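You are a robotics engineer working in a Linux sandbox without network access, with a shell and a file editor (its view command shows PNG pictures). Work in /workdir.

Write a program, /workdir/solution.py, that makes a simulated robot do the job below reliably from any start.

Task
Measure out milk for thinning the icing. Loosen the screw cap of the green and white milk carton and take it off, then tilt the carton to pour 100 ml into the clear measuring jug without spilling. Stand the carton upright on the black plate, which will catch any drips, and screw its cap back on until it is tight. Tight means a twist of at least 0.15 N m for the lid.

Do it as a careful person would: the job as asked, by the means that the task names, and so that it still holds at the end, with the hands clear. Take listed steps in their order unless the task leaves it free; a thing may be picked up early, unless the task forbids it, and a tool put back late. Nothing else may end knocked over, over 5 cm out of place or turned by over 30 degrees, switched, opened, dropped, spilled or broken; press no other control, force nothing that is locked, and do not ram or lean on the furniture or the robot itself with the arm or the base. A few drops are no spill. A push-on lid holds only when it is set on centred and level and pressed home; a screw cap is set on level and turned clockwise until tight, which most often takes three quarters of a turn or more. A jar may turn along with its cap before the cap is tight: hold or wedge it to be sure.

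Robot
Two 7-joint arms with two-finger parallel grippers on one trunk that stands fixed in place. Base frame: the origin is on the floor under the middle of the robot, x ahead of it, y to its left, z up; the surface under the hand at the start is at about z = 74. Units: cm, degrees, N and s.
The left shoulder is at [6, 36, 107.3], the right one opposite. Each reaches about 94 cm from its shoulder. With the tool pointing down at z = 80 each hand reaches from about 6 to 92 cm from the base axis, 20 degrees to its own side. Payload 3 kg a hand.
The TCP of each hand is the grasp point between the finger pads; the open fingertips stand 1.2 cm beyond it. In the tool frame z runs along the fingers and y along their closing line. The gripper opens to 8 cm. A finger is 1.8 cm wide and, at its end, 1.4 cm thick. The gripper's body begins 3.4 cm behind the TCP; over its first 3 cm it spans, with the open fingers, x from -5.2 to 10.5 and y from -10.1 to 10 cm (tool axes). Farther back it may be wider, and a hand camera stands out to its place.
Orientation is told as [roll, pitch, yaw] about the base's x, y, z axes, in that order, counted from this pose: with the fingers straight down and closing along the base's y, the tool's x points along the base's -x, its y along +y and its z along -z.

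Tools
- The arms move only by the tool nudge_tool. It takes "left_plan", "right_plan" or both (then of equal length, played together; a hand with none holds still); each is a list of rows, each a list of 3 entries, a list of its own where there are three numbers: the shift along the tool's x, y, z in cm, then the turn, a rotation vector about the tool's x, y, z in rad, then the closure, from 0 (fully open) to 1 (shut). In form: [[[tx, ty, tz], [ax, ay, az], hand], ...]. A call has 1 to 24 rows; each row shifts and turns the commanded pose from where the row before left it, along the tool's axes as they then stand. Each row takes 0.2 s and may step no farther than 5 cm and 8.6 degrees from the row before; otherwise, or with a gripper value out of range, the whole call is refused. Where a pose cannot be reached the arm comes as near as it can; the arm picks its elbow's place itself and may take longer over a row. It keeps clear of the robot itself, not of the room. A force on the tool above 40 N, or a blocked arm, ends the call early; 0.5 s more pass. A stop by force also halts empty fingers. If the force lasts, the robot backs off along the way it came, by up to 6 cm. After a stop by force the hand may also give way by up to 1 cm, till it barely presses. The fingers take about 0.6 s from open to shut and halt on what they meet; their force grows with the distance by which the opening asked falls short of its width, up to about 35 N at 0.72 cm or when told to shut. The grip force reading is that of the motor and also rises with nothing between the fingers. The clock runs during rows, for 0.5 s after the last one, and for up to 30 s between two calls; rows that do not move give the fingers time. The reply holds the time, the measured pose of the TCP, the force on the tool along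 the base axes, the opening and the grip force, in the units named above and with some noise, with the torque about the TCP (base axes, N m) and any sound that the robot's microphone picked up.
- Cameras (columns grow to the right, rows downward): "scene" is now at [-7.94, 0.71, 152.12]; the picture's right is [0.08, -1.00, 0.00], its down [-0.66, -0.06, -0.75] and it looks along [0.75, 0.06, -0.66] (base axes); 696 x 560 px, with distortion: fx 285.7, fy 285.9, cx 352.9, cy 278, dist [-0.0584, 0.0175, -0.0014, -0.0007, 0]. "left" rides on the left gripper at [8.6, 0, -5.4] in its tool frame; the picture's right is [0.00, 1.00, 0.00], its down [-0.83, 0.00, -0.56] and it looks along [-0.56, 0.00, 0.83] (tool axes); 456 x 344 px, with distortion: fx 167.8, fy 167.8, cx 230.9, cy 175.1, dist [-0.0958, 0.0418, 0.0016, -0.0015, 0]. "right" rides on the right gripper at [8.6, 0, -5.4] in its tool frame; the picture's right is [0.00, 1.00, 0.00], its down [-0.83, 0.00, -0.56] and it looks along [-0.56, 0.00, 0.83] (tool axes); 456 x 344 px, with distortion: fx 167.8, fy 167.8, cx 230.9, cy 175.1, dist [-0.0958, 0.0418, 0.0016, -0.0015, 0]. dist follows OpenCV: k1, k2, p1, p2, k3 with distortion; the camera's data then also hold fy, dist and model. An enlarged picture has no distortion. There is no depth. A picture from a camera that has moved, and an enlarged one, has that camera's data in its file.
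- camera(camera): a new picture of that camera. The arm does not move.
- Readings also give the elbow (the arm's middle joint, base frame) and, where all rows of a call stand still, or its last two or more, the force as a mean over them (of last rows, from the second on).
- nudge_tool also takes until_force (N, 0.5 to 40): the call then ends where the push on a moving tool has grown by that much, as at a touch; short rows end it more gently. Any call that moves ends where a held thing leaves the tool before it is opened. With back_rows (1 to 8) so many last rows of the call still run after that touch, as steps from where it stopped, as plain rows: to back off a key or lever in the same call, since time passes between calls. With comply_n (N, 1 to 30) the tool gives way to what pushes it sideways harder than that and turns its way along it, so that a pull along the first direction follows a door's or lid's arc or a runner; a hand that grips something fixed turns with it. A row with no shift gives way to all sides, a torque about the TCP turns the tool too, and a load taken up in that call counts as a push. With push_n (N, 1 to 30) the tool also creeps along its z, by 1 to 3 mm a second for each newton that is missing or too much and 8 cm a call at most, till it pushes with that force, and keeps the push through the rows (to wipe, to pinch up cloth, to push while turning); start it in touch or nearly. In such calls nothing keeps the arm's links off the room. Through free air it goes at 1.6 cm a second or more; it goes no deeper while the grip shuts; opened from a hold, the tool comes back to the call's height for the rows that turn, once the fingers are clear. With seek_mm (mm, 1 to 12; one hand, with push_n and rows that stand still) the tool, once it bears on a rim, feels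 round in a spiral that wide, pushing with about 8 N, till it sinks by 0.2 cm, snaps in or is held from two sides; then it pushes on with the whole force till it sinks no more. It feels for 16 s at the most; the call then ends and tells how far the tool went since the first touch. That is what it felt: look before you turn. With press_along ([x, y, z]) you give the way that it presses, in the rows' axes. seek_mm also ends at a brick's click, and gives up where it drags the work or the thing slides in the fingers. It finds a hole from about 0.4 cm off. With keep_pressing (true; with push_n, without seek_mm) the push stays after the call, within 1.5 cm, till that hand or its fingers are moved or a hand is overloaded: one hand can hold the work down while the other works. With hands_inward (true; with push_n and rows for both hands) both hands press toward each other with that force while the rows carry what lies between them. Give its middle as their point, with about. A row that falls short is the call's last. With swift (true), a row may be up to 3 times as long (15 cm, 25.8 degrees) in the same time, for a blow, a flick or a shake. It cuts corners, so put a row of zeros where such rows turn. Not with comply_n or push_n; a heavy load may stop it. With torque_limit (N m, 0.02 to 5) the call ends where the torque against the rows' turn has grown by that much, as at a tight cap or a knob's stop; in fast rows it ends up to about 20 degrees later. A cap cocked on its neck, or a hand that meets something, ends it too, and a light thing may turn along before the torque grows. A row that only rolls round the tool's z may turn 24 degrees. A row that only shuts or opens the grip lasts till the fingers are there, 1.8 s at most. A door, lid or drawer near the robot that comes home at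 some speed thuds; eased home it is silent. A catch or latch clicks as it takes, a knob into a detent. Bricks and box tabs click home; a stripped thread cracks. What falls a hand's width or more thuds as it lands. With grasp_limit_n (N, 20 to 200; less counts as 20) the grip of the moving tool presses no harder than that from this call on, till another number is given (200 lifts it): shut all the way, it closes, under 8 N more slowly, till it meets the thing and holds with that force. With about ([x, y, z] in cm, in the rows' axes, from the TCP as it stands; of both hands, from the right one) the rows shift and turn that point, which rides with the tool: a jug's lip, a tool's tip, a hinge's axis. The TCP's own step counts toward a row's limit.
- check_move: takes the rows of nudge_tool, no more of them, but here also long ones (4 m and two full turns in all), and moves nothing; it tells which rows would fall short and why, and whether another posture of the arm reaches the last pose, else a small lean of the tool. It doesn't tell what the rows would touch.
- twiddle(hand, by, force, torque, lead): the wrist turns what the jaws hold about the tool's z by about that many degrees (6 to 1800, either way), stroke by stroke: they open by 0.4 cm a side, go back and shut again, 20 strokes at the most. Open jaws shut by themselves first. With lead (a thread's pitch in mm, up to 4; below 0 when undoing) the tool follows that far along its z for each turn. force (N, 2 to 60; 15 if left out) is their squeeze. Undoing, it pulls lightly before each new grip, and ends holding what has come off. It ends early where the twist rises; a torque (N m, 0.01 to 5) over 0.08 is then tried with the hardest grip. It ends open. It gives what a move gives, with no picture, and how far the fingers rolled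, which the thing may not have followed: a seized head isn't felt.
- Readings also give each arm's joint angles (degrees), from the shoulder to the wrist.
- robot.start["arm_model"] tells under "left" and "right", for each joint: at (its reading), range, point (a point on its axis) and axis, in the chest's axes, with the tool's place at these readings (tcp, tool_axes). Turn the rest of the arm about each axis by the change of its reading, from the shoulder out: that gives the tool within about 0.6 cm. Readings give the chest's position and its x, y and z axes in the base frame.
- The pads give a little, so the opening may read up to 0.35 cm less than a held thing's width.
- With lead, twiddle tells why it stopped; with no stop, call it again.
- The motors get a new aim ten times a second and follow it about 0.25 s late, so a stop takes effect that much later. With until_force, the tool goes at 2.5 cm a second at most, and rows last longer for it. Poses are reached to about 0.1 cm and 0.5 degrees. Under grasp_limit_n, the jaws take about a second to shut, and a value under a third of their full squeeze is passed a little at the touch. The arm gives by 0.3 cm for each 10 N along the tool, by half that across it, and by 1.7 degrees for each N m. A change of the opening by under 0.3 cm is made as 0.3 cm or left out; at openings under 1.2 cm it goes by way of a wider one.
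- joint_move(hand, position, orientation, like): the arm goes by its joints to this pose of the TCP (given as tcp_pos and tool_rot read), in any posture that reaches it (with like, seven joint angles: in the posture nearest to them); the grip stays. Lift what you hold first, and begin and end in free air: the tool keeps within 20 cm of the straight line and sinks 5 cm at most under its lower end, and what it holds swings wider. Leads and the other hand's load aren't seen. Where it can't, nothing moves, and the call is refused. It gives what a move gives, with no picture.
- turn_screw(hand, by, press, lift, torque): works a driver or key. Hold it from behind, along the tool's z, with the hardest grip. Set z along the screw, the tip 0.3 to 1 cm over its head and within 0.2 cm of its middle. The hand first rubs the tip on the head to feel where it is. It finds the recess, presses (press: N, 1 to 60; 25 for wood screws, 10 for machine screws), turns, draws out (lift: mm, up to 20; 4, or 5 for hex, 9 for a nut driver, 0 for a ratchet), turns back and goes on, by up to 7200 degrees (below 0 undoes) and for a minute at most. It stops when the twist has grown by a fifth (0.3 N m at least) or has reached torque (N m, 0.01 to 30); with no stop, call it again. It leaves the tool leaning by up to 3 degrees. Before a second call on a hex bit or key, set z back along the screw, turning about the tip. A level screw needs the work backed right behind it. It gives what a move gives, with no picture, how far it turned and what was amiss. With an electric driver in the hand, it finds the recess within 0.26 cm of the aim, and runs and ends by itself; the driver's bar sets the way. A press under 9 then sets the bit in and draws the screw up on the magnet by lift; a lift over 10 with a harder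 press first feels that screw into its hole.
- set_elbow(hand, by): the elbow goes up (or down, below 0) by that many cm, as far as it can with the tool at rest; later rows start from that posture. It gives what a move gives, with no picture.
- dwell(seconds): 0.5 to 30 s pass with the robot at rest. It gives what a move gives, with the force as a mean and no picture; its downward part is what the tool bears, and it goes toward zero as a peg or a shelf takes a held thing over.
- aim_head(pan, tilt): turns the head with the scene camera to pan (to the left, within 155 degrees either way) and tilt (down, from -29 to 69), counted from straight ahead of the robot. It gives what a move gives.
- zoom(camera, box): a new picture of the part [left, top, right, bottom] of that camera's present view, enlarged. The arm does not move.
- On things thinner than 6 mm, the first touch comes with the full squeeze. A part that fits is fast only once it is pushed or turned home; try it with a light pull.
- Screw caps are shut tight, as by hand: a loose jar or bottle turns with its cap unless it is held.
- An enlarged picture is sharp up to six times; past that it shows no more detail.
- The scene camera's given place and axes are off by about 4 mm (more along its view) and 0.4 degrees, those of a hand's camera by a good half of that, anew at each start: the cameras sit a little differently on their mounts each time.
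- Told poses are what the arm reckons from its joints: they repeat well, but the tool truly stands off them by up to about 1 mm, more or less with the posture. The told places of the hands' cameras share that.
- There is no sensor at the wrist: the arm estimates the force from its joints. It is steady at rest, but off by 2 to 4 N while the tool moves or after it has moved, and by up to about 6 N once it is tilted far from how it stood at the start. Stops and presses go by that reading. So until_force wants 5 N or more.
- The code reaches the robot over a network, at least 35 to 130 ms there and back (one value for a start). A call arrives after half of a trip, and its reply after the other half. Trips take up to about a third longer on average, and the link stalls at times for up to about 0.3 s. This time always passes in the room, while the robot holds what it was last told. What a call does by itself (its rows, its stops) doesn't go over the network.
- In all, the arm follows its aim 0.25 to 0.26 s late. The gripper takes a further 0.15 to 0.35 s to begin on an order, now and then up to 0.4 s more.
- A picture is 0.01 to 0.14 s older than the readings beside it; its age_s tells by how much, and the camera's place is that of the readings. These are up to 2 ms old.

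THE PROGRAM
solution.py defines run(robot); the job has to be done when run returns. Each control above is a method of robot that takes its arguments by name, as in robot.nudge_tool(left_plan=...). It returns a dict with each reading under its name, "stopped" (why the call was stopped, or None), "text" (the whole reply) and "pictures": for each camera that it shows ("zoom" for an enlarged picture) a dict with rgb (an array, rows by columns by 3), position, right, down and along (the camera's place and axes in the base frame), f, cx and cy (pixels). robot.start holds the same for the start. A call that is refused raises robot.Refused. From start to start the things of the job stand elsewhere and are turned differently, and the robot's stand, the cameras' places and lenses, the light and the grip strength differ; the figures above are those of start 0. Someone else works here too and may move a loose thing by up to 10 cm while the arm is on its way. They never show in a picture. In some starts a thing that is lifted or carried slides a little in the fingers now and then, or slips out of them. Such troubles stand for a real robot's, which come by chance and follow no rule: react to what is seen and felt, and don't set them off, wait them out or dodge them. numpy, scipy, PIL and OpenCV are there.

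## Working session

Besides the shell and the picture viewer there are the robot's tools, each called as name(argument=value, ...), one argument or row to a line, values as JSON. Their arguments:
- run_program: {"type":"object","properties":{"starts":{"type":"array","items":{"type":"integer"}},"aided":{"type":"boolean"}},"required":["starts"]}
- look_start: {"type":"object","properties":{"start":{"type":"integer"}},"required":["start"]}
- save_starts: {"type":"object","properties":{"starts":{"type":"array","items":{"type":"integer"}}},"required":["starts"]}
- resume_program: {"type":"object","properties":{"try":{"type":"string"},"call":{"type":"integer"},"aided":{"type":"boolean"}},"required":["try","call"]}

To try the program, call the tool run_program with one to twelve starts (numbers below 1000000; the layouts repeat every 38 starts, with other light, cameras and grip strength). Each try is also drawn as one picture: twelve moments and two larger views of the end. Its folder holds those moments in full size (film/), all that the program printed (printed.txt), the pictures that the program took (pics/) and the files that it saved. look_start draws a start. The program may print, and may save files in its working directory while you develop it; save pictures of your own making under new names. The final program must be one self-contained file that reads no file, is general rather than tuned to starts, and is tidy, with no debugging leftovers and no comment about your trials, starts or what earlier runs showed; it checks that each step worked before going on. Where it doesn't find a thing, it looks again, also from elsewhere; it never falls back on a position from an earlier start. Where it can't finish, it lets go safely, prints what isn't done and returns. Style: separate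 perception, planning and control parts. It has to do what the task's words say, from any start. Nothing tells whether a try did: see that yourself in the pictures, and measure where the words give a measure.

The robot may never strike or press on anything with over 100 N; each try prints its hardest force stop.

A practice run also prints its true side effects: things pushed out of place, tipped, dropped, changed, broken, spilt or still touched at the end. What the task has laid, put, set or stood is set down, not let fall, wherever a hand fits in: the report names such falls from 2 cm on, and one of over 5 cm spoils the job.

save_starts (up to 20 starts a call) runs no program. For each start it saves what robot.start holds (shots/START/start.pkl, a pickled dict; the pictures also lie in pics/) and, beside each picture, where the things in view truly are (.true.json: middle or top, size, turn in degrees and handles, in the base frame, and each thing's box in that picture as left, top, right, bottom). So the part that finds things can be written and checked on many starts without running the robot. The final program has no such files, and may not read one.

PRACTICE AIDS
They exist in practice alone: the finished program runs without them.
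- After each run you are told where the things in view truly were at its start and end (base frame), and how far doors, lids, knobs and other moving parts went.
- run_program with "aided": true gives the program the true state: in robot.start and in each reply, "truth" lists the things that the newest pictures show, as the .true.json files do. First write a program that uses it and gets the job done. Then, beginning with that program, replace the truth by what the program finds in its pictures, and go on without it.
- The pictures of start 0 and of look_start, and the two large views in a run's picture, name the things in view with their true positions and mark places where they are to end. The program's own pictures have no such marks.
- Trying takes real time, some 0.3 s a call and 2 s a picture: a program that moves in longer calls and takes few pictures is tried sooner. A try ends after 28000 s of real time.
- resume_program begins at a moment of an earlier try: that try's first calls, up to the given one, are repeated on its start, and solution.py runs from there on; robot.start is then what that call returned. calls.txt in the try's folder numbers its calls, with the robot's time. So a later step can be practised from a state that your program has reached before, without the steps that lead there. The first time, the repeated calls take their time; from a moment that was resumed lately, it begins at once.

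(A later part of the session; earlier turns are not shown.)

```bash
cd /workdir; sed -n 391,770p src/d_act.py
```

```text
            if rig.tool("right")[2, 3] < goal[2, 3] + 0.9:
                break
        rig.grip("right", 0.0)
        self.carton, self.hold, self.watch = Carton(foot, heading), None, None

    def shift_carton(self):
        """Stands the carton on a free spot and lets go of it."""
        way = self.planner.onto_free_spot(self.rig.joints("right"), self.hold, self.jug, self.plate, self.room)
        if way is None:
            raise Trouble("there is no free spot for the carton")
        foot = at_height(place_of(way.route[-1] @ self.hold), TABLE)
        self.carry_along(way.route[:-1], strict=self.watch is not None)
        self.set_down(foot, way.heading)
        self.back_off()

    def let_go(self):
        """Stands the carton where it is if it can stand there, else on a free spot, and leaves it."""
        self.bring_upright()
        self.park_left()
        try:
            if self.hold is not None:
                self.check_hold(strict=False)
                held = self.rig.tool("right") @ self.hold
                foot = at_height(place_of(held), self.ground(place_of(held)))
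                known = min(np.linalg.norm(foot - self.carton.foot) + 2, np.linalg.norm(foot - self.plate.foot)) < 3.5
                if not known and self.room(foot[None])[0] < 5.0:
                    self.watch = None
                    return self.shift_carton()
                self.set_down(foot, heading_of(held[:3, 0]))
        except Slipped:
            pass
        self.back_off()

    # ---------------------------------------------------------------- the cap
    def neck_view(self):
        view = self.rig.close_up("left", around(self.carton.foot, 5.5, CARTON_TOP, CAP_TOP))
        flange = fit_flange(view, self.carton.foot)
        if flange is None:
            raise Trouble("the carton's neck was not seen")
        return view, flange

    def find_neck(self, wrists):
        """Corrects the carton's place by its neck. That is seen from above with the hand turned
        two ways, which takes out the error in the camera's mount."""
        rig = self.rig
        for _ in range(3):
            foot, equations, readings = self.carton.foot, [], []
            for wrist in wrists:
                goal = pose(foot + (CAP_TOP + LOOK_GAP) * Z, down_hand(self.planner.left_bearing(foot) + wrist))
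                start = rig.tool("left")
                level = max(start[2, 3], goal[2, 3])
                rig.move("left", [raised_to(start, level), raised_to(goal, level), goal])
                equations.append(np.c_[np.eye(2), rig.tool("left")[:2, :2]])
                readings.append(self.neck_view()[1][:2])
            middle = np.linalg.lstsq(np.vstack(equations), np.concatenate(readings), rcond=None)[0][:2]
            self.carton = Carton(at_height(middle, foot[2]), self.carton.yaw)
            if np.linalg.norm(self.carton.foot - foot) < 1.0:
                return
        raise Trouble("the carton's neck was not found")

    def held_cap(self):
        """The cap's middle in the left hand's axes; None unless it sits level between the pads."""
        tool = self.rig.tool("left")
        seen = cap_in_hand(self.rig.close_up("left", carry(tool, around(np.zeros(3), 2.3, -0.8, 2.0))), tool)
        if seen is None or abs(seen[0][0]) > 0.45 or not 0.2 < seen[0][2] < 1.25 or abs(seen[1] - 2) > 6:
            return None
        return seen[0]

    def unscrew(self, raised=0.0):
        """From above the cap: grips it, undoes it and lifts it. False, with the hand open, if that failed."""
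        rig = self.rig
        over = rig.tool("left")
        over = pose(at_height(self.carton.foot, over[2, 3]), over[:3, :3])
        rig.move("left", [over, raised_to(over, self.carton.foot[2] + CAP_TOP + 0.1 + raised)], CREEP)
        if abs(rig.grip("left", 1.0) - 2 * CAP_RADIUS) < 0.35:
            for _ in range(3):
                if rig.call("twiddle", hand="left", by=-720.0, force=35.0, lead=-THREAD_PITCH)["stopped"]:
                    break
            if abs(rig.opening("left") - 2 * CAP_RADIUS) < 0.3:
                if not rig.travel("left", [raised_to(rig.tool("left"), over[2, 3])], CREEP, until_force=8.0):
                    self.unwind_left()
                    return True
        rig.grip("left", 0.0)
        rig.move("left", [raised_to(rig.tool("left"), over[2, 3])], CREEP)
        self.unwind_left()
        return False

    def uncap(self):
        for _ in range(4):
            self.find_neck((10, -90))
            try:
                shown = neck_shown(*self.neck_view())
                if shown > NECK_BARE:
                    self.search_cap()
                elif self.unscrew(max(0.0, shown - NECK_SHUT)):
                    self.put_cap_down()
                else:
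                    continue
            except Dropped:
                self.after_drop()
            if self.bare(place_of(self.cap)[None])[0] < 2.0:
                self.with_cap_held(self.put_cap_down)
            return
        raise Trouble("the cap did not come off")

    def put_cap_down(self):
        rig = self.rig
        route = self.planner.to_cap_spot(rig.joints("left"), rig.joints("right"), self.hold,
                                         self.carton, self.jug, self.plate, self.room)
        if route is None:
            raise Trouble("there is no free spot for the cap")
        rig.move("left", route[:-1] + [shifted(route[-1], 1.2 * Z)], CAREFUL)
        rig.travel("left", [shifted(route[-1], -0.6 * Z)], CREEP, until_force=6.0)
        rig.grip("left", CAP_CLOSURE)
        self.cap = pose(place_of(route[-1]) - PICK_HEIGHT * Z)
        rig.move("left", [shifted(route[-1], LOOK_GAP * Z)], CREEP)
        rig.grip("left", 0.0)
        if not self.look_at_cap():
            self.search_cap()
        self.rise("left")

    def look_at_cap(self):
        """With the left camera, from close above."""
        place = place_of(self.cap)
        for radius in (4.0, MAY_MOVE):
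            caps = find_caps(self.rig.close_up("left", around(place, radius, 0, 1)), place, self.ground)
            if caps:
                self.cap = caps[0]
                return True
        return False

    def search_cap(self):
        """Seeks the cap on the whole table, from the head and from several places of the left hand."""
        rig, wrong = self.rig, self.cap
        self.park_left()
        for attempt in range(5):
            if attempt:
                targets = around(self.carton.foot + 14 * towards(90.0 * attempt), 10.0, -self.carton.foot[2] + TABLE, 1)
                for route in self.planner.lookouts(rig.joints("left"), targets, self.right_balls())[:1]:
                    rig.move("left", route)
            view = rig.picture("left") if attempt else self.close_up("scene", WORK_CORNERS)
            caps = [cap for cap in find_caps(view, None, self.ground) if wrong is None or separation(cap, wrong)[0] > 2.5]
            self.park_left()
            if caps:
                self.cap = caps[0]
                return
        raise Trouble("the cap was not found")

    def after_drop(self):
        self.rig.grip("left", 0.0)
        self.cap = None
        self.search_cap()

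    def way_to_cap(self):
        """The left hand's way down to the cap; the right hand gives way if there is none."""
        rig = self.rig
        for _ in range(2):
            route = self.planner.down_to(rig.joints("left"), place_of(self.cap), [self.carton, self.jug],
                                         self.planner.right.shape(rig.joints("right")))
            if route is not None:
                return route
            self.park_left()
            if self.hold is not None:
                self.back_off()
            self.clear_right()
        raise Trouble("the cap lies out of reach")

    def pick_cap(self):
        """Ends with the cap in the left hand, higher than the carton."""
        rig = self.rig
        for _ in range(6):
            self.rise("left")
            route, expected = self.way_to_cap(), self.cap
            rig.move("left", route[:-1] + [shifted(route[-1], LOOK_GAP * Z)])
            if not self.look_at_cap():
                self.search_cap()
            elif separation(self.cap, expected)[0] < 1.2:
                grasp = pose(place_of(self.cap) + PICK_HEIGHT * Z, route[-1][:3, :3])
                rig.closure["left"] = CAP_CLOSURE
                rig.move("left", [shifted(grasp, 2.5 * Z)], CAREFUL)
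                rig.travel("left", [grasp], CREEP, until_force=6.0)
                if abs(rig.grip("left", 1.0) - 2 * CAP_RADIUS) < 0.3 and self.held_cap() is not None:
                    self.cap = None
                    rig.move("left", [raised_to(grasp, self.carton.foot[2] + CAP_TOP + LOOK_GAP)], CAREFUL)
                    self.unwind_left()
                    return
                rig.grip("left", 0.0)
        raise Trouble("the cap could not be picked up")

    def with_cap_held(self, step):
        for _ in range(5):
            try:
                if self.cap is not None:
                    self.pick_cap()
                if self.hold is None:
                    self.take_carton()
                step()
                return
            except Dropped:
                self.after_drop()
        raise Trouble("the cap keeps falling")

    def recap(self):
        for _ in range(5):
            self.with_cap_held(self.screw_on)
            if self.cap is None and self.rig.closure["left"] == 0.0:
                return
        raise Trouble("the cap did not go on tight")

    def screw_on(self):
        """One attempt. It ends with the hand open over the tight cap, or else with the cap taken off again."""
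        rig = self.rig
        self.find_neck((-80, 20))
        held, over = self.held_cap(), rig.tool("left")
        if held is None:
            return self.put_cap_down()
        seat = pose(self.carton.foot + (LIP_HEIGHT + CAP_HEIGHT / 2 + held[2]) * Z, over[:3, :3])
        rig.move("left", [shifted(seat, 1.0 * Z)], CREEP)
        rig.move("left", [shifted(seat, 0.4 * Z)], CREEP)
        rig.play("left", [rig.tool("left")] * 12, push_n=6.0)
        for _ in range(2):
            stop = rig.call("twiddle", hand="left", by=540.0, force=15.0, lead=THREAD_PITCH, torque=CAP_TORQUE)["stopped"]
            if stop:
                break
        rig.grip("left", 0.0)
        rig.move("left", [raised_to(rig.tool("left"), over[2, 3])], CREEP)
        shown = neck_shown(*self.neck_view())
        if shown < NECK_SHUT + 0.17 and "rose to the torque" in (stop or ""):
            return
        if shown > NECK_BARE:
            raise Dropped("the cap fell off the neck")
        if not self.unscrew(max(0.0, shown - NECK_SHUT)):
            raise Trouble("the cap is stuck half way")

    # --------------------------------------------------------------- the pour
    def pour(self):
        rig = self.rig
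        for _ in range(4):
            self.park_left()
            self.jug = self.look_at_jug() or self.jug
            pour, gauge_route = self.planner.pour_with_gauge(rig.joints("right"), self.hold, self.jug, self.plate)
            if pour is None:
                raise Slipped
            self.park_left()
            self.carry_along(pour.route)
            seen = find_jug([self.close_up("scene", around(self.jug.foot, HANDLE_REACH + 12, 0, JUG_HEIGHT))], self.jug.foot)
            if seen is not None and np.linalg.norm(seen.foot - self.jug.foot) > 2.5:
                continue
            rig.move("left", gauge_route)
            self.track = pour.track
            self.carry_along([self.track.pose_at(self.jug, self.hold, 0.0)])
            self.tilt_to(GAUGE_TILT, CAREFUL)
            self.gauge = LevelGauge(self.level_view(), self.jug)
            if self.gauge.contrast > 0.38:
                self.meter_out()
                self.bring_upright()
                return
            self.bring_upright()
        raise Trouble("the jug is not where it was seen")

    def level_view(self):
        return self.rig.close_up("left", around(self.jug.foot, JUG_FOOT_RADIUS + 2.0, -0.5, 4.0))

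    def tilt_to(self, tilt, pace, watched=True):
        """Follows the pouring track; on the way up, in stages with a look at the carton after each."""
        while abs(tilt - self.tilt) > 1e-3:
            stage = self.tilt + np.clip(tilt - self.tilt, -60, 15)
            tilts = np.linspace(self.tilt, stage, 2 + int(abs(stage - self.tilt) / 3))[1:]
            self.rig.move("right", [self.track.pose_at(self.jug, self.hold, t) for t in tilts], pace)
            self.tilt = stage
            if watched:
                self.check_hold(strict=self.poured == 0)

    def bring_upright(self):
        if self.track is not None and self.hold is not None:
            self.tilt_to(0.0, CAREFUL, watched=False)
            self.rig.move("right", [shifted(self.rig.tool("right"),
                                            WAIT_GAP * towards(self.track.heading + 90 * self.track.side))], CAREFUL)
        self.track, self.tilt = None, 0.0

    def meter_out(self):
        """Pours till just short of the mark, lets the milk settle and tops it up."""
        self.run_to(TARGET_ML - 9)
        for _ in range(5):
            self.tilt_to(self.onset - 8, CAREFUL, watched=False)
            self.rig.wait(4.0)
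            self.poured = self.gauge.read(self.level_view())
            if self.poured > TARGET_ML - 4.5:
                break
            self.run_to(TARGET_ML - 5)
        if abs(self.poured - TARGET_ML) > 12:
            print(f"The jug holds about {self.poured:.0f} ml instead of {TARGET_ML:.0f}.")

    def run_to(self, ml):
        """Tilts in steps that each let out a known amount, until the level is at ml."""
        weighed = self.poured
        while self.poured < ml:
            if self.onset >= MAX_TILT:
                raise Trouble(f"the carton ran dry at {self.poured:.0f} ml")
            if weighed > self.poured + 45:
                raise Trouble("milk leaves the carton but doesn't show in the jug")
            if self.tilt < self.onset:
                self.tilt_to(self.onset - 2, (1.0, 1.5), watched=False)
            self.onset = tilt_to_pour(self.onset, np.clip(0.6 * (ml + 3 - self.poured), 6, 33))
            self.tilt_to(self.onset, (0.6, np.interp(self.onset, (55, 72), (1.5, 0.4))))
            weighed += self.watch_level(ml)

    def watch_level(self, ml):
        """Reads the level until it has stopped rising or is at ml. Gives the weight, in ml,
        that the carton has clearly lost meanwhile."""
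        readings, forces = [self.poured], []
        for _ in range(10):
            self.rig.wait(1.0)
            forces.append(self.rig.state["right_mean force"][2])
            readings.append(self.gauge.read(self.level_view()))
            self.poured = readings[-1] if readings[-1] > ml + 3 else float(np.mean(readings[1:][-2:]))
            least = 4 if self.poured > 0 else 2 if self.tilt > 65 else 1
            if self.poured >= ml or (len(forces) >= least and readings[-1] - readings[-1 - min(least, 3)] < 3):
                break
        lost = 100 * (forces[-1] - forces[0])
        return lost if lost > 7 else 0.0

    # ---------------------------------------------------------------- the end
    def stand_on_plate(self):
        rig = self.rig
        self.park_left()
        self.plate = self.look_at_plate() or self.plate
        for _ in range(4):
            way = self.planner.onto_plate(rig.joints("right"), self.hold, self.plate, self.jug)
            if way is None:
                raise Slipped
            planned, foot = self.plate, place_of(way.route[-1] @ self.hold)
            self.park_left()
            self.carry_along(way.route[:-1])
            self.plate = self.look_at_plate()
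            if self.plate is planned:
                self.set_down(foot, way.heading)
                self.close_in(way.heading, GRIP_HEIGHT, ((5.5, CREEP),))
                return
            if self.plate is None:
                self.plate = planned
                break
        raise Trouble("the plate is not where it was seen")

    def withdraw(self):
        self.park_left()
        self.back_off()

    def stands_on_plate(self):
        self.look_at_carton()
        self.plate = self.look_at_plate() or self.plate
        return np.linalg.norm((self.carton.foot - self.plate.foot)[:2]) < 4.0

    def give_up(self):
        """Stands down whatever is held, as far as that still works."""
        steps = [self.bring_upright]
        if self.rig.closure["left"] == 1.0 and self.rig.opening("left") > 0.8:
            steps += [lambda: self.rise("left"), self.put_cap_down]
        if self.hold is not None:
            steps.append(self.let_go)
        for step in steps:
            try:
                step()
            except (Trouble, Slipped, self.rig.robot.Refused) as trouble:
                print(f"While letting go: {trouble}")


def run(robot):
    job = Job(robot)
    try:
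        job.run()
    except (Trouble, robot.Refused) as trouble:
        print(f"Not done: {', '.join(job.to_do.values()) or 'the last check'} ({trouble})")
        job.give_up()
```

run_program(
  starts=[5,9],
  aided=true,
)

```text
start 5: the program ran to its end; ended at 333 s after 240 calls; force stops 1, the hardest at 40 N; side effects: none; picture: runs/014_start5/film.png
truly, at the start (base frame, cm): milk carton middle [57.2, -7.0, 85.6], turned -156.0 degrees; measuring jug middle [53.8, -32.0, 81.2], turned 167.0 degrees; side plate middle [64.0, 19.0, 75.0], turned 90.0 degrees; lid middle [57.2, -7.0, 97.1], turned -156.0 degrees; teaspoon middle [58.0, 33.5, 74.7], turned -180.0 degrees
truly, at the end (base frame, cm): milk carton middle [63.6, 19.6, 86.3], turned -90.0 degrees; measuring jug middle [53.8, -32.0, 81.2], turned 167.0 degrees; side plate middle [64.0, 19.0, 75.0], turned 90.0 degrees; teaspoon middle [58.0, 33.5, 74.7], turned -180.0 degrees; teaspoon middle [56.2, 37.1, 74.7], turned 178.0 degrees; teaspoon middle [58.4, 40.7, 74.7], turned 176.0 degrees
2] o 8.0 ['hardest press of base, trunk or arm so far: 37 N', 'stops so far: 2, the hardest at 40 N']
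    nudge_tool 332.9 right [53.96, 19.54, 114.02] q [  77   22  -19  102 -103   61  -52] F [3.1, -2.6, -1.2] M [-0.16, -0.23, 0.18] o 8.0 ['hardest press of base, trunk or arm so far: 37 N', 'stops so far: 2, the hardest at 40 N']
 332.9 let_go 
....................................................................................................................................................................................................................................................................................................................................................................................................................................................................................................................................................................................................................................................................................................................................................................................................................................................................................................................................................................................................................................................................................................................................................................................................................................................................................................................................................................................................................................................................................................................................................................................................................................................................................................................................................................................................................................................................................................................................................................................................................................................................................................................................................................................
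END ['screw the cap on tight'] 97 ml at 85.6 332.9

start 9: the program ran to its end; ended at 439 s after 288 calls; force stops 0; side effects: none; picture: runs/014_start9/film.png
truly, at the start (base frame, cm): milk carton middle [60.0, -0.3, 85.6], turned 152.0 degrees; measuring jug middle [57.5, -44.2, 81.2], turned 8.0 degrees; side plate middle [73.6, 20.0, 75.0], turned -6.0 degrees; lid middle [60.0, -0.3, 97.1], turned 152.0 degrees; teaspoon middle [63.0, 33.5, 74.7], turned -180.0 degrees; teaspoon middle [61.2, 37.1, 74.7], turned 178.0 degrees
truly, at the end (base frame, cm): milk carton middle [73.2, 20.2, 86.3], turned -168.0 degrees; measuring jug middle [57.5, -44.2, 81.2], turned 8.0 degrees; side plate middle [73.6, 20.0, 75.0], turned -6.0 degrees; lid middle [73.2, 20.2, 97.7], turned 140.0 degrees; teaspoon middle [63.0, 33.5, 74.7], turned -180.0 degrees; teaspoon middle [61.2, 37.1, 74.7], turned 178.0 degrees
4   27  -20   93 -120   40  -42] F [-1.3, -2.6, -1.7] M [-0.04, 0.03, 0.32] o 7.95 
 438.7 look_at_carton True Carton(foot=array([73.31, 20.39, 74.6 ]), yaw=12.227263193807932) TRUE milk [73.2, 20.2] y-168 t0 z[74.6, 97.9]
 438.7 look_at_plate Plate(foot=array([73.23, 20.1 , 74.  ])) same True TRUE side [73.6, 20.0] y-6 t0 z[74.0, 76.0]
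 438.7 stands_on_plate True
DONE
....................................................................................................................................................................................................................................................................................................................................................................................................................................................................................................................................................................................................................................................................................................................................................................................................................................................................................................................................................................................................................................................................................................................................................................................................................................................................................................................................................................................................................................................................................................................................................................................................................................................................................................................................................................................................................................................................................................................................................................................................................................................................................................................................................................................
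END [] 98 ml at 82.1 438.7
```

```bash
cd /workdir; grep -v '^\.\.\.' runs/014_start5/printed.txt | grep -v '^    nudge_tool.* $' | cut -c1-260 | head -150
```

```text
       . find_jug Jug(foot=array([ 55., -32.,  74.]), handle=0.0) [0.76 0.5 ]
   6.8 survey Carton(foot=array([56.96, -6.54, 74.  ]), yaw=22.60352350398528) Jug(foot=array([ 55.15, -32.09,  74.  ]), handle=166.0) Plate(foot=array([63.63, 19.34, 74.  ])) TRUE milk [57.2, -7.0] y-156 t0 z[74.0, 97.3]; meas [53.8, -32.0] y167 t0 z[74.0, 88
    joint_move 10.7 left [32.92, 49.99, 119.99] q [-23 -47  -3 140  -2  86 -25] F [0.1, -1.5, -0.8] M [0.15, -0.11, 0.1] o 8.0 
  10.7 pour_with_gauge side 1 heading -41 detour 0.0
    joint_move 14.8 right [53.34, 2.23, 113.98] q [ 72  37 -19  80 -64 116 -61] F [4.0, -2.3, 3.3] M [0.1, 0.14, -0.47] o 8.0 
  15.8 look_at_carton True Carton(foot=array([57.23, -6.9 , 74.  ]), yaw=24.54149312752584) TRUE milk [57.2, -7.0] y-156 t0 z[74.0, 97.3]
  17.6 look_at_carton True Carton(foot=array([57.22, -6.87, 74.  ]), yaw=24.332105424841274) TRUE milk [57.2, -7.0] y-156 t0 z[74.0, 97.3]
       . fit_face [57.38 -7.02 74.  ] [1.07 0.5 ]
       . fit_face [57.3  -7.05 74.  ] [1.1 0.5]
  30.1 close_in Carton(foot=array([57.3 , -7.05, 74.  ]), yaw=np.float64(-65.66789457515873)) h8.5 -> True 6.85 TRUE milk [57.2, -7.0] y-156 t0 z[74.0, 97.3]
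  39.4 find_neck Carton(foot=array([57.23, -6.86, 74.  ]), yaw=np.float64(-65.66789457515873)) TRUE milk [57.2, -7.0] y-156 t0 z[74.0, 97.3]; lid [57.2, -7.0] y-156 t0 z[96.5, 97.6]
       . neck_shown 0.32 [1.1 0.5]
    twiddle 75.1 left [57.26, -6.93, 98.59] q [26 26 17 96 -9 59 96] F [0.1, -0.9, -2.2] M [0.17, 0.01, 0.04] o 2.6 ['fingers rolled: -361.0', 'strokes: 4', 'stopped: it has come off its thread and is still held']
  82.4 unscrew True None [1.1 0.5] TRUE lid [57.2, -6.9] y91 t0 z[102.4, 103.5]
    nudge_tool 94.7 left [74.97, 30.04, 75.32] q [ -14   55   23   88  -27   43 -105] F [0.0, -0.8, 0.1] M [0.06, 0.0, 0.08] o 2.6 ['stops so far: 1, the hardest at 40 N', 'stopped in row 5 (left hand): the force on the tool passed its limit at 40 N (the readi
    nudge_tool 96.5 left [74.97, 30.03, 75.32] q [ -14   55   23   88  -27   43 -105] F [-0.18, -0.74, 0.12] M [0.06, 0.0, 0.07] o 4.99 ['stops so far: 1, the hardest at 40 N']
    nudge_tool 99.1 left [75.01, 30.06, 81.24] q [ -16   48   25   91  -25   47 -106] F [-0.1, -1.2, -0.8] M [0.21, -0.08, 0.01] o 4.99 ['stops so far: 1, the hardest at 40 N']
    nudge_tool 100.8 left [75.01, 30.07, 81.23] q [ -16   48   25   91  -25   47 -106] F [0.03, -1.23, -0.86] M [0.2, -0.03, 0.04] o 8.0 ['stops so far: 1, the hardest at 40 N']
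 100.8 look_at_cap True (array([74.88, 30.07, 74.55]), array([0., 0., 1.])) [0.02] TRUE lid [74.9, 30.0] y30 t0 z[74.0, 75.1]
    nudge_tool 103.8 left [74.89, 29.94, 113.97] q [ -18   29   32   72  -15   83 -112] F [0.5, -1.9, -1.3] M [0.29, 0.13, 0.1] o 8.0 ['stops so far: 1, the hardest at 40 N']
 103.8 put_cap_down None (array([74.88, 30.07, 74.55]), array([0., 0., 1.])) [0.02] TRUE lid [74.9, 30.0] y30 t0 z[74.0, 75.1]
    joint_move 106.7 left [32.94, 50.03, 119.95] q [-23 -47  -3 140  -2  86 -25] F [-0.3, -0.9, -2.1] M [0.02, -0.04, 0.17] o 8.0 ['stops so far: 1, the hardest at 40 N']
       . find_jug None [0.29 0.1 ]
    nudge_tool 111.8 left [57.86, -15.82, 118.35] q [ 25  36  30  56  -9  85 -50] F [-0.9, -2.2, -1.6] M [0.1, -0.15, 0.29] o 8.0 ['stops so far: 1, the hardest at 40 N']
       . find_jug Jug(foot=array([ 55.15, -32.09,  74.  ]), handle=0.0) [0.91 0.27]
 111.8 look_at_jug Jug(foot=array([ 55.15, -32.09,  74.  ]), handle=166.0) same True [0.91 0.27] TRUE meas [53.8, -32.0] y167 t0 z[74.0, 88.5]
 111.8 pour_with_gauge side 1 heading -41 detour 0.0
    joint_move 116.2 left [32.99, 50.03, 119.98] q [-23 -47  -3 140  -2  86 -25] F [0.5, -1.3, -0.4] M [0.22, 0.1, 0.12] o 8.0 ['stops so far: 1, the hardest at 40 N']
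    nudge_tool 118.2 right [61.58, -8.98, 87.0] q [ 62  52 -20  96 -67  87 -36] F [3.0, -2.2, -6.4] M [-0.05, 0.05, -0.28] o 6.85 ['stops so far: 1, the hardest at 40 N']
 118.2 check_hold foot [-8.5  -0.    0.45] change 0.02 tilt 0.0 TRUE milk [61.8, -9.3] y-147 t0 z[78.5, 101.8]
    nudge_tool 120.3 right [70.19, -13.17, 86.91] q [ 57  51 -25 100 -87  69 -31] F [2.1, -0.8, -6.5] M [-0.05, 0.14, -0.32] o 6.85 ['stops so far: 1, the hardest at 40 N']
 120.3 check_hold foot [-8.4   0.    0.45] change 0.04 tilt 0.0 TRUE milk [70.4, -13.4] y-131 t0 z[78.4, 101.7]
       . find_jug None [0.2  0.17]
    nudge_tool 124.2 left [56.12, 20.01, 115.89] q [ 15 -10  -9 123  43  68 -82] F [-1.4, -1.9, -2.4] M [-0.07, -0.1, 0.35] o 8.0 ['stops so far: 1, the hardest at 40 N']
    nudge_tool 127.6 left [66.34, 6.95, 88.39] q [  14   39   -1   96   63   67 -130] F [-2.4, -0.9, -1.7] M [-0.21, -0.01, 0.54] o 8.0 ['stops so far: 1, the hardest at 40 N']
    nudge_tool 128.8 right [68.22, -15.41, 86.89] q [ 58  48 -26 106 -88  69 -27] F [4.8, -0.7, -9.5] M [-0.11, 0.07, -0.43] o 6.85 ['stops so far: 1, the hardest at 40 N']
 128.8 check_hold foot [-8.5  -0.    0.45] change 0.02 tilt 0.0 TRUE milk [68.4, -15.7] y-132 t1 z[78.3, 101.8]
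    nudge_tool 130.8 right [67.42, -16.28, 87.2] q [ 59  47 -27 109 -90  69 -11] F [5.0, -2.4, -7.5] M [-0.02, 0.1, -0.35] o 6.85 ['stops so far: 1, the hardest at 40 N']
 130.8 check_hold foot [-8.5  -0.    0.45] change 0.03 tilt 15.0 TRUE milk [67.1, -17.1] y-131 t15 z[78.1, 102.4]
    nudge_tool 132.7 right [66.33, -17.47, 87.73] q [ 59  44 -27 112 -90  69   5] F [5.0, -1.4, -6.6] M [0.03, 0.27, -0.43] o 6.85 ['stops so far: 1, the hardest at 40 N']
 132.7 check_hold foot [-8.4   0.    0.45] change 0.04 tilt 30.0 TRUE milk [65.6, -18.9] y-131 t30 z[78.6, 102.3]
    nudge_tool 134.7 right [64.57, -19.63, 88.47] q [ 60  41 -28 118 -92  70  22] F [4.9, -1.4, -7.3] M [0.13, 0.04, -0.33] o 6.85 ['stops so far: 1, the hardest at 40 N']
 134.7 check_hold foot [-8.5  -0.    0.45] change 0.04 tilt 45.0 TRUE milk [63.3, -21.5] y-131 t45 z[80.0, 101.4]
 134.7 __init__ gauge contrast 0.57 shift [ 0.13 -0.04  0.24]
    nudge_tool 137.9 right [63.27, -20.91, 89.86] q [ 62  37 -30 123 -94  69  35] F [6.2, -2.9, -7.4] M [-0.06, -0.01, -0.35] o 6.85 ['stops so far: 1, the hardest at 40 N']
 137.9 check_hold foot [-8.4   0.    0.45] change 0.04 tilt 56.4 TRUE milk [61.8, -23.1] y-131 t57 z[82.3, 100.9]
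 139.7 read 0.0 ml tilt 56.37 Fz -8.01
    nudge_tool 142.4 right [62.82, -21.51, 91.0] q [ 62  35 -31 124 -94  70  41] F [4.4, -1.1, -8.5] M [0.08, 0.11, -0.41] o 6.85 ['stops so far: 1, the hardest at 40 N']
 142.4 check_hold foot [-8.5  -0.    0.45] change 0.04 tilt 63.4 TRUE milk [61.2, -23.8] y-132 t64 z[84.1, 100.7]
 144.2 read 0.0 ml tilt 63.38 Fz -8.6
    nudge_tool 147.0 right [62.63, -21.67, 91.54] q [ 63  34 -31 126 -95  70  46] F [4.1, -2.1, -6.4] M [0.16, 0.17, -0.29] o 6.85 ['stops so far: 1, the hardest at 40 N']
 147.0 check_hold foot [-8.5  -0.    0.45] change 0.04 tilt 68.1 TRUE milk [61.0, -24.1] y-131 t68 z[85.2, 100.3]
 148.8 read 0.0 ml tilt 68.07 Fz -6.69
 150.5 read 0.0 ml tilt 68.07 Fz -6.7
    nudge_tool 153.2 right [62.68, -21.63, 91.79] q [ 63  33 -31 125 -95  70  49] F [4.3, -2.3, -8.5] M [0.11, -0.04, -0.34] o 6.85 ['stops so far: 1, the hardest at 40 N']
 153.2 check_hold foot [-8.5  -0.    0.45] change 0.04 tilt 71.4 TRUE milk [61.0, -24.1] y-130 t72 z[85.8, 99.8]
 154.9 read 0.0 ml tilt 71.38 Fz -8.63
 156.6 read 0.0 ml tilt 71.38 Fz -8.61
    nudge_tool 158.9 right [62.83, -21.47, 91.99] q [ 62  33 -31 125 -95  70  51] F [2.6, -2.5, -8.5] M [-0.14, -0.1, -0.04] o 6.85 ['stops so far: 1, the hardest at 40 N']
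 158.9 check_hold foot [-8.5  -0.    0.45] change 0.05 tilt 73.8 TRUE milk [61.1, -24.0] y-131 t74 z[86.3, 99.5]
 160.7 read 0.0 ml tilt 73.85 Fz -8.49
 162.4 read 0.0 ml tilt 73.85 Fz -8.49
    nudge_tool 164.7 right [62.89, -21.43, 92.11] q [ 62  33 -31 125 -95  70  53] F [2.5, -3.7, -8.2] M [0.02, 0.02, 0.02] o 6.85 ['stops so far: 1, the hardest at 40 N']
 164.7 check_hold foot [-8.5  -0.    0.45] change 0.03 tilt 75.7 TRUE milk [61.1, -23.9] y-131 t76 z[86.7, 99.1]
 166.5 read 0.0 ml tilt 75.74 Fz -8.2
 168.2 read 0.0 ml tilt 75.74 Fz -8.22
    nudge_tool 170.1 right [62.92, -21.35, 92.32] q [ 62  33 -31 125 -95  70  53] F [2.4, -2.2, -8.0] M [0.04, -0.04, -0.01] o 6.85 ['stops so far: 1, the hardest at 40 N']
 170.1 check_hold foot [-8.5  -0.    0.45] change 0.03 tilt 77.2 TRUE milk [61.2, -23.9] y-131 t77 z[87.0, 99.0]
 171.8 read 0.0 ml tilt 77.24 Fz -7.85
 173.5 read 0.0 ml tilt 77.24 Fz -7.77
    nudge_tool 175.4 right [62.97, -21.39, 92.4] q [ 62  32 -31 125 -96  70  56] F [3.5, -1.3, -8.1] M [0.25, -0.01, -0.2] o 6.85 ['stops so far: 1, the hardest at 40 N']
 175.4 check_hold foot [-8.4   0.    0.45] change 0.05 tilt 78.5 TRUE milk [61.2, -23.9] y-129 t79 z[87.3, 98.7]
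 177.2 read 0.0 ml tilt 78.47 Fz -8.06
 178.9 read 0.0 ml tilt 78.47 Fz -8.09
    nudge_tool 180.7 right [63.0, -21.27, 92.47] q [ 62  32 -31 125 -95  70  56] F [4.3, -2.2, -7.3] M [0.18, 0.0, -0.19] o 6.85 ['stops so far: 1, the hardest at 40 N']
 180.7 check_hold foot [-8.5  -0.    0.45] change 0.03 tilt 79.5 TRUE milk [61.2, -23.8] y-131 t80 z[87.5, 98.6]
 182.4 read 0.0 ml tilt 79.49 Fz -7.29
 184.1 read 0.0 ml tilt 79.49 Fz -7.31
    nudge_tool 185.8 right [63.03, -21.31, 92.53] q [ 62  32 -31 125 -94  70  57] F [4.1, -3.5, -8.5] M [0.09, -0.2, -0.13] o 6.85 ['stops so far: 1, the hardest at 40 N']
 185.8 check_hold foot [-8.5  -0.    0.45] change 0.03 tilt 80.5 TRUE milk [61.2, -23.8] y-131 t81 z[87.7, 98.4]
 187.6 read 0.0 ml tilt 80.49 Fz -8.53
 189.2 read 0.0 ml tilt 80.49 Fz -8.51
    nudge_tool 190.9 right [63.02, -21.31, 92.74] q [ 62  32 -31 125 -95  70  58] F [2.8, -4.3, -7.4] M [0.1, -0.03, 0.02] o 6.85 ['stops so far: 1, the hardest at 40 N']
 190.9 check_hold foot [-8.5  -0.    0.45] change 0.04 tilt 81.5 TRUE milk [61.2, -23.9] y-132 t82 z[88.0, 98.3]
 192.7 read 0.0 ml tilt 81.49 Fz -7.5
 194.4 read 0.0 ml tilt 81.49 Fz -7.49
    nudge_tool 196.1 right [63.05, -21.26, 92.85] q [ 62  32 -31 125 -95  70  59] F [3.0, -3.9, -6.6] M [0.24, 0.12, -0.06] o 6.85 ['stops so far: 1, the hardest at 40 N']
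 196.1 check_hold foot [-8.5  -0.    0.45] change 0.04 tilt 82.5 TRUE milk [61.2, -23.8] y-131 t83 z[88.3, 98.2]
 197.9 read 0.0 ml tilt 82.50 Fz -6.57
 199.6 read 0.0 ml tilt 82.50 Fz -6.55
    nudge_tool 201.3 right [62.96, -21.28, 92.9] q [ 62  32 -31 125 -95  71  60] F [3.8, -2.7, -7.6] M [0.15, -0.03, -0.22] o 6.85 ['stops so far: 1, the hardest at 40 N']
 201.3 check_hold foot [-8.5  -0.    0.45] change 0.04 tilt 83.5 TRUE milk [61.2, -23.8] y-128 t84 z[88.5, 98.1]
 203.1 read 20.3 ml tilt 83.51 Fz -7.39
 204.8 read 5.8 ml tilt 83.51 Fz -7.32
 206.5 read 13.0 ml tilt 83.51 Fz -7.27
 208.2 read 17.4 ml tilt 83.51 Fz -7.21
    nudge_tool 209.9 right [63.11, -21.31, 93.09] q [ 62  32 -31 125 -95  70  60] F [4.3, -2.4, -7.7] M [0.01, -0.1, -0.3] o 6.85 ['stops so far: 1, the hardest at 40 N']
 209.9 check_hold foot [-8.5  -0.    0.45] change 0.04 tilt 84.5 TRUE milk [61.3, -23.9] y-131 t85 z[88.9, 97.9]
 211.6 read 43.6 ml tilt 84.52 Fz -7.76
 213.3 read 37.7 ml tilt 84.52 Fz -7.69
 215.0 read 62.7 ml tilt 84.52 Fz -7.61
 216.7 read 56.8 ml tilt 84.52 Fz -7.57
 218.4 read 56.8 ml tilt 84.52 Fz -7.55
 220.1 read 59.7 ml tilt 84.52 Fz -7.52
    nudge_tool 221.4 right [63.01, -21.19, 93.14] q [ 62  32 -31 125 -95  70  60] F [5.4, -2.7, -6.8] M [0.04, -0.01, -0.25] o 6.85 ['stops so far: 1, the hardest at 40 N']
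 221.4 check_hold foot [-8.4   0.    0.45] change 0.03 tilt 85.2 TRUE milk [61.2, -23.8] y-131 t85 z[89.0, 97.9]
 223.2 read 67.1 ml tilt 85.18 Fz -7.11
 224.9 read 71.6 ml tilt 85.18 Fz -7.11
 226.6 read 71.6 ml tilt 85.18 Fz -7.07
 228.3 read 79.0 ml tilt 85.18 Fz -7.03
 230.0 read 80.4 ml tilt 85.18 Fz -7.02
 231.7 read 84.9 ml tilt 85.18 Fz -7.0
 233.4 read 86.4 ml tilt 85.18 Fz -6.95
 235.1 read 89.4 ml tilt 85.18 Fz -6.95
 236.8 read 90.8 ml tilt 85.18 Fz -6.95
 238.5 read 92.3 ml tilt 85.18 Fz -6.93
    nudge_tool 239.8 right [63.04, -21.39, 92.21] q [ 62  33 -31 125 -95  70  54] F [6.1, 0.4, -6.7] M [0.17, 0.0, -0.42] o 6.85 ['stops so far: 1, the hardest at 40 N']
 244.3 read 90.8 ml tilt 77.18 Fz -6.33
    nudge_tool 246.3 right [63.06, -21.21, 92.88] q [ 62  32 -30 125 -95  71  59] F [4.3, -0.8, -9.5] M [-0.09, -0.26, -0.46] o 6.85 ['stops so far: 1, the hardest at 40 N']
    nudge_tool 248.4 right [63.12, -21.16, 93.17] q [ 62  31 -30 125 -95  70  61] F [2.7, -2.6, -9.0] M [-0.01, -0.25, -0.16] o 6.85 ['stops so far: 1, the hardest at 40 N']
 248.4 check_hold foot [-8.5  -0.    0.45] change 0.03 tilt 85.4 TRUE milk [61.3, -23.7] y-130 t85 z[89.0, 97.9]
 250.2 read 95.3 ml tilt 85.37 Fz -8.97
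    nudge_tool 251.5 right [62.97, -21.38, 92.32] q [ 62  33 -30 125 -95  71  54] F [3.3, -1.8, -7.1] M [-0.05, 0.04, -0.1] o 6.85 ['stops so far: 1, the hardest at 40 N']
 256.1 read 93.8 ml tilt 77.37 Fz -7.08
    nudge_tool 258.0 right [62.99, -21.25, 92.91] q [ 62  32 -30 125 -95  70  59] F [2.1, -2.0, -7.0] M [0.1, -0.11, -0.2] o 6.85 ['stops so far: 1, the hardest at 40 N']
    nudge_tool 260.2 right [63.05, -21.27, 93.2] q [ 62  31 -30 125 -96  71  61] F [1.4, -2.4, -8.2] M [0.11, -0.09, -0.1] o 6.85 ['stops so far: 1, the hardest at 40 N']
 260.2 check_hold foot [-8.5  -0.    0.45] change 0.05 tilt 85.6 TRUE milk [61.2, -23.8] y-129 t85 z[89.1, 97.8]
 262.0 read 98.3 ml tilt 85.56 Fz -8.1
    nudge_tool 263.3 right [62.93, -21.38, 92.3] q [ 62  32 -30 125 -95  70  54] F [3.2, -1.0, -5.1] M [0.28, 0.32, -0.2] o 6.85 ['stops so far: 1, the hardest at 40 N']
 267.9 read 95.3 ml tilt 77.56 Fz -5.01
 272.6 read 96.8 ml tilt 77.56 Fz -5.01
 272.6 meter_out 96.8 ml at 85.6
    nudge_tool 277.1 right [67.34, -16.44, 87.33] q [ 59  46 -27 109 -89  69  -9] F [4.8, -2.4, -6.4] M [-0.15, -0.01, -0.35] o 6.85 ['stops so far: 1, the hardest at 40 N']
    nudge_tool 279.1 right [68.19, -15.39, 86.95] q [ 58  48 -26 106 -88  69 -27] F [2.3, -2.6, -8.0] M [-0.17, -0.06, 0.12] o 6.85 ['stops so far: 1, the hardest at 40 N']
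    nudge_tool 280.3 right [70.2, -13.19, 86.97] q [ 57  51 -25 100 -86  69 -31] F [3.6, -2.5, -6.0] M [0.04, -0.02, -0.2] o 6.85 ['stops so far: 1, the hardest at 40 N']
    nudge_tool 282.7 left [66.44, 6.93, 113.99] q [  14   21   -2   89   56   82 -109] F [-2.0, -2.0, -1.8] M [-0.08, -0.12, 0.39] o 8.0 ['stops so far: 1, the hardest at 40 N']
    joint_move 285.5 left [32.94, 50.02, 120.0] q [-23 -47  -3 140  -2  86 -25] F [0.4, -0.8, -1.7] M [0.14, -0.01, 0.3] o 8.0 ['stops so far: 1, the hardest at 40 N']
 285.5 look_at_plate Plate(foot=array([63.63, 19.34, 74.  ])) same True TRUE side [64.0, 19.0] y90 t0 z[74.0, 76.0]
    nudge_tool 288.2 right [67.9, -2.36, 87.0] q [ 62  51 -23  98 -93  67 -30] F [3.2, -3.4, -6.8] M [-0.01, 0.05, 0.02] o 6.85 ['stops so far: 1, the hardest at 40 N']
 288.2 check_hold foot [-8.5  -0.    0.45] change 0.04 tilt 0.0 TRUE milk [68.2, -2.5] y-118 t1 z[78.5, 101.8]
    nudge_tool 290.6 right [65.5, 8.49, 86.87] q [  66   54  -21   92 -100   64  -30] F [2.4, -4.7, -5.8] M [-0.14, 0.27, 0.18] o 6.85 ['stops so far: 1, the hardest at 40 N']
 290.6 check_hold foot [-8.5  -0.    0.45] change 0.03 tilt 0.0 TRUE milk [65.8, 8.4] y-104 t0 z[78.4, 101.7]
    nudge_tool 293.0 right [63.1, 19.39, 87.14] q [  68   58  -19   82 -106   58  -32] F [2.1, -2.8, -7.5] M [-0.22, -0.06, 0.11] o 6.85 ['stops so far: 1, the hardest at 40 N']
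 293.0 check_hold foot [-8.6  -0.    0.45] change 0.06 tilt 0.0 TRUE milk [63.5, 19.4] y-90 t0 z[78.6, 102.0]
    nudge_tool 297.1 left [63.31, 25.31, 115.67] q [  2   5  11  99  -6  78 -72] F [-0.3, -1.2, -1.4] M [0.23, -0.08, 0.3] o 8.0 ['stops so far: 1, the hardest at 40 N']
 297.1 look_at_plate Plate(foot=array([63.63, 19.34, 74.  ])) same True TRUE side [64.0, 19.0] y90 t0 z[74.0, 76.0]
    nudge_tool 298.4 right [63.25, 19.34, 87.09] q [  68   58  -19   82 -107   58  -32] F [2.4, -3.0, -6.7] M [-0.17, 0.23, 0.26] o 6.85 ['stops so far: 1, the hardest at 40 N']
    nudge_tool 301.2 right [63.19, 19.41, 83.11] q [  68   64  -19   78 -106   59  -30] F [3.3, -3.0, -2.5] M [-0.19, 0.32, 0.23] o 6.85 ['stops so far: 1, the hardest at 40 N', "stopped in row 8 (right hand): the force on the tool changed by as much as was as
    nudge_tool 302.8 right [63.19, 19.41, 83.1] q [  67   64  -19   78 -106   59  -30] F [3.02, -3.75, 1.39] M [-0.11, 0.24, 0.16] o 8.0 ['stops so far: 1, the hardest at 40 N']
 302.8 set_down Carton(foot=array([63.63, 19.34, 74.6 ]), yaw=np.float64(-0.16064432470002288)) TRUE milk [63.5, 19.4] y-90 t0 z[74.6, 97.9]
```

View /workdir/runs/014_start5/film.png

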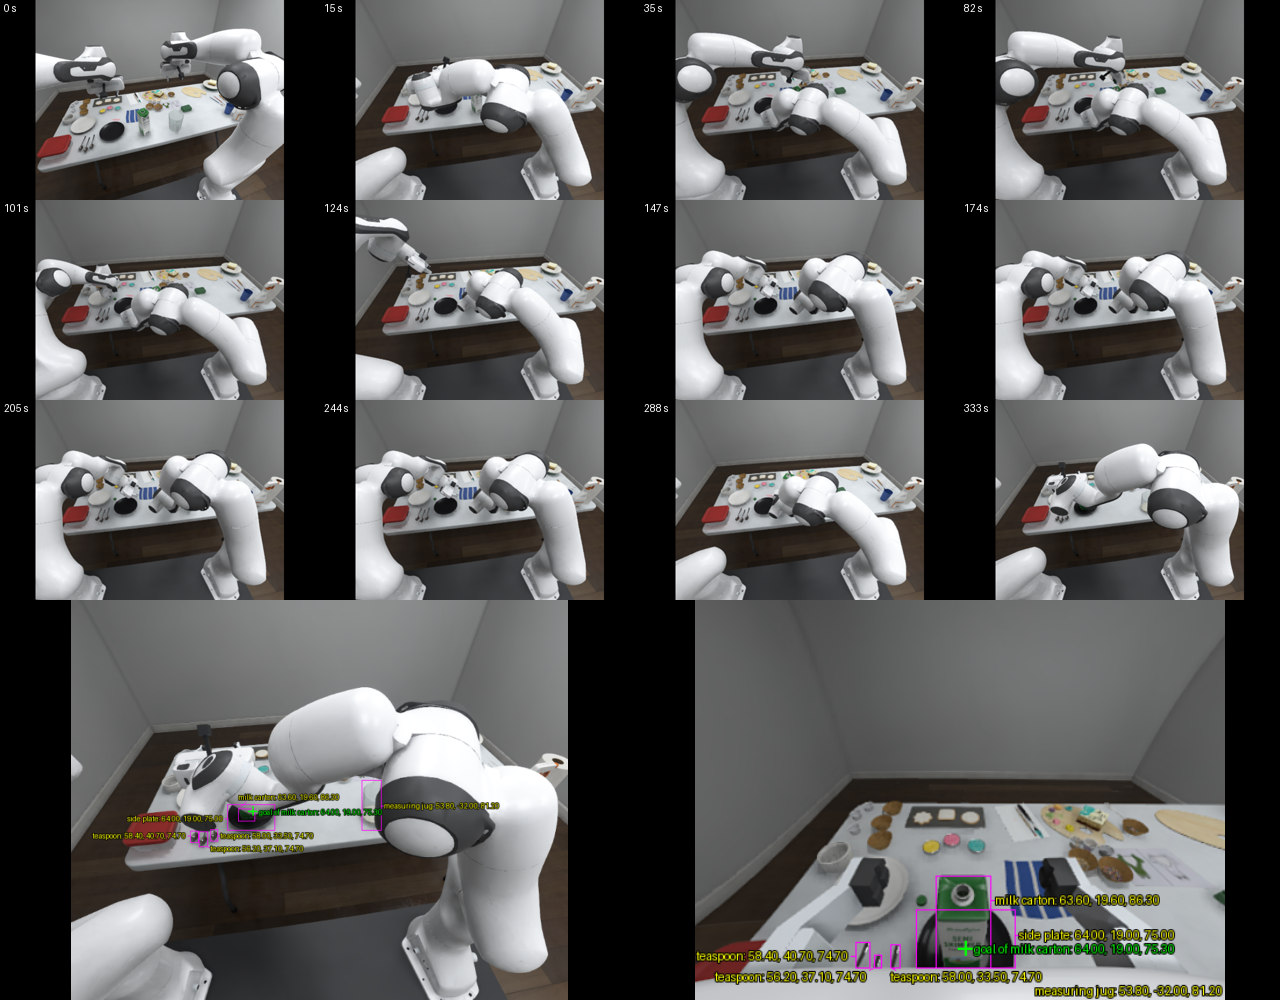

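```bash
cd /workdir; grep -v '^\.\.\.' runs/014_start5/printed.txt | sed -n '/ 302.8 set_down/,$p' | cut -c1-420 | head -50; echo; grep -n -B6 -A2 'stopped in row 5 (left' runs/014_start5/printed.txt | cut -c1-700
```

```text
 302.8 set_down Carton(foot=array([63.63, 19.34, 74.6 ]), yaw=np.float64(-0.16064432470002288)) TRUE milk [63.5, 19.4] y-90 t0 z[74.6, 97.9]
    nudge_tool 305.2 right [57.64, 19.25, 83.13] q [  73   59  -18   88 -105   63  -27] F [4.6, -2.5, 2.1] M [0.02, 0.22, 0.19] o 8.0 ['stops so far: 1, the hardest at 40 N']
       . fit_face [63.33 19.5  74.6 ] [0.99 0.17]
    nudge_tool 308.7 right [62.86, 19.57, 83.12] q [  68   64  -19   78 -106   59  -30] F [3.9, -2.2, 0.3] M [-0.18, 0.01, 0.15] o 8.0 ['stops so far: 1, the hardest at 40 N']
    nudge_tool 310.5 right [62.85, 19.55, 83.12] q [  68   64  -19   78 -106   59  -30] F [3.75, -2.29, 0.58] M [-0.12, 0.12, 0.18] o 6.85 ['stops so far: 1, the hardest at 40 N']
 310.5 close_in Carton(foot=array([63.33, 19.5 , 74.6 ]), yaw=np.float64(-0.16064432470002288)) h8.5 -> True 6.85 TRUE milk [63.5, 19.5] y-90 t0 z[74.6, 97.9]
    nudge_tool 314.9 left [74.89, 30.09, 81.24] q [  -3   45   10   92  -10   44 -114] F [0.3, -1.0, -0.8] M [-0.02, -0.05, 0.18] o 8.0 ['stops so far: 1, the hardest at 40 N']
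 314.9 look_at_cap True (array([74.89, 30.03, 74.55]), array([0., 0., 1.])) [0.02] TRUE lid [74.9, 30.0] y30 t0 z[74.0, 75.1]
    nudge_tool 316.1 left [75.51, 30.03, 81.31] q [  -3   45   10   91  -10   43 -114] F [-0.7, -1.0, -1.6] M [-0.01, -0.13, 0.06] o 4.99 ['the left forearm leant on something, up to 39 N', 'hardest press of base, trunk or arm so far: 37 N', 'stops so far: 2, the hardest at 40 N', 'stopped in row 3 (left hand): the arm was blocked; the commanded pose is now the measured one']
!! pick_cap Trouble('the left arm did not get through: stopped in row 3 (left hand): the arm was blocked; the commanded pose is now the measured one')
Not done: screw the cap on tight (the left arm did not get through: stopped in row 3 (left hand): the arm was blocked; the commanded pose is now the measured one)
    nudge_tool 319.1 left [75.48, 30.02, 113.88] q [  -5   27   14   72   -6   81 -117] F [-0.4, -0.9, -1.9] M [0.01, -0.01, 0.04] o 4.99 ['the left forearm leant on something, up to 7 N', 'hardest press of base, trunk or arm so far: 37 N', 'stops so far: 2, the hardest at 40 N']
    joint_move 322.0 left [32.94, 50.04, 120.01] q [-23 -47  -3 140  -2  86 -25] F [-0.6, -0.5, -1.4] M [0.1, -0.04, 0.14] o 4.99 ['hardest press of base, trunk or arm so far: 37 N', 'stops so far: 2, the hardest at 40 N']
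 322.0 check_hold foot [-8.4   0.    0.45] change 0.03 tilt 0.0 TRUE milk [63.6, 19.6] y-90 t0 z[74.6, 97.9]
    nudge_tool 323.2 right [62.93, 19.58, 83.1] q [  68   64  -19   78 -106   59  -30] F [3.17, -2.59, 3.36] M [-0.34, -0.02, 0.22] o 6.85 ['hardest press of base, trunk or arm so far: 37 N', 'stops so far: 2, the hardest at 40 N']
    nudge_tool 324.4 right [62.91, 19.59, 83.09] q [  68   64  -19   78 -106   59  -30] F [4.3, -2.3, 1.1] M [-0.18, 0.05, 0.26] o 6.85 ['hardest press of base, trunk or arm so far: 37 N', 'stops so far: 2, the hardest at 40 N', "stopped in row 3 (right hand): the force on the tool changed by as much as was asked; the commanded pose now lies on the row's line, as far along as the tool got"]
    nudge_tool 325.8 right [63.02, 19.56, 83.08] q [  68   64  -18   78 -106   59  -30] F [3.76, -2.61, 0.79] M [-0.21, 0.2, 0.25] o 8.0 ['hardest press of base, trunk or arm so far: 37 N', 'stops so far: 2, the hardest at 40 N']
 325.8 set_down Carton(foot=array([63.37, 19.58, 74.6 ]), yaw=1.799193426557978e-14) TRUE milk [63.6, 19.6] y-90 t0 z[74.6, 97.9]
    nudge_tool 326.9 right [63.02, 19.55, 83.08] q [  68   64  -18   78 -106   59  -30] F [3.83, -2.64, 0.69] M [-0.23, 0.25, 0.26] o 8.0 ['hardest press of base, trunk or arm so far: 37 N', 'stops so far: 2, the hardest at 40 N']
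    nudge_tool 330.3 right [54.05, 19.52, 83.13] q [  76   56  -17   92 -104   66  -27] F [3.7, -2.2, 1.4] M [-0.12, 0.09, 0.02] o 8.0 ['hardest press of base, trunk or arm so far: 37 N', 'stops so far: 2, the hardest at 40 N']
    nudge_tool 332.9 right [53.96, 19.54, 114.02] q [  77   22  -19  102 -103   61  -52] F [3.1, -2.6, -1.2] M [-0.16, -0.23, 0.18] o 8.0 ['hardest press of base, trunk or arm so far: 37 N', 'stops so far: 2, the hardest at 40 N']
 332.9 let_go 
END ['screw the cap on tight'] 97 ml at 85.6 332.9

27-    twiddle 75.1 left [57.26, -6.93, 98.59] q [26 26 17 96 -9 59 96] F [0.1, -0.9, -2.2] M [0.17, 0.01, 0.04] o 2.6 ['fingers rolled: -361.0', 'strokes: 4', 'stopped: it has come off its thread and is still held']
28-    nudge_tool 77.9 left [57.24, -6.9, 103.65] q [26 24 17 92 -8 65 95] F [-0.2, -1.4, -0.9] M [0.23, -0.13, 0.24] o 2.6 
29-    nudge_tool 82.4 left [57.21, -6.92, 103.62] q [ 13  26  32  93 -15  66 -15] F [1.2, -1.0, -0.5] M [0.27, -0.03, 0.1] o 2.6 
30-  82.4 unscrew True None [1.1 0.5] TRUE lid [57.2, -6.9] y91 t0 z[102.4, 103.5]
31-    nudge_tool 88.6 left [72.22, 23.7, 103.72] q [-16  27  33  90 -16  67 -95] F [1.2, -2.3, -0.4] M [0.37, 0.12, 0.15] o 2.6 
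32-    nudge_tool 93.2 left [75.02, 29.84, 76.54] q [ -15   53   23   89  -27   44 -105] F [-0.4, -1.5, -0.1] M [0.18, -0.13, 0.26] o 2.6 
33:    nudge_tool 94.7 left [74.97, 30.04, 75.32] q [ -14   55   23   88  -27   43 -105] F [0.0, -0.8, 0.1] M [0.06, 0.0, 0.08] o 2.6 ['stops so far: 1, the hardest at 40 N', 'stopped in row 5 (left hand): the force on the tool passed its limit at 40 N (the readings are from after the stop); the commanded pose is now the measured one']
34-    nudge_tool 96.5 left [74.97, 30.03, 75.32] q [ -14   55   23   88  -27   43 -105] F [-0.18, -0.74, 0.12] M [0.06, 0.0, 0.07] o 4.99 ['stops so far: 1, the hardest at 40 N']
35-    nudge_tool 99.1 left [75.01, 30.06, 81.24] q [ -16   48   25   91  -25   47 -106] F [-0.1, -1.2, -0.8] M [0.21, -0.08, 0.01] o 4.99 ['stops so far: 1, the hardest at 40 N']
```

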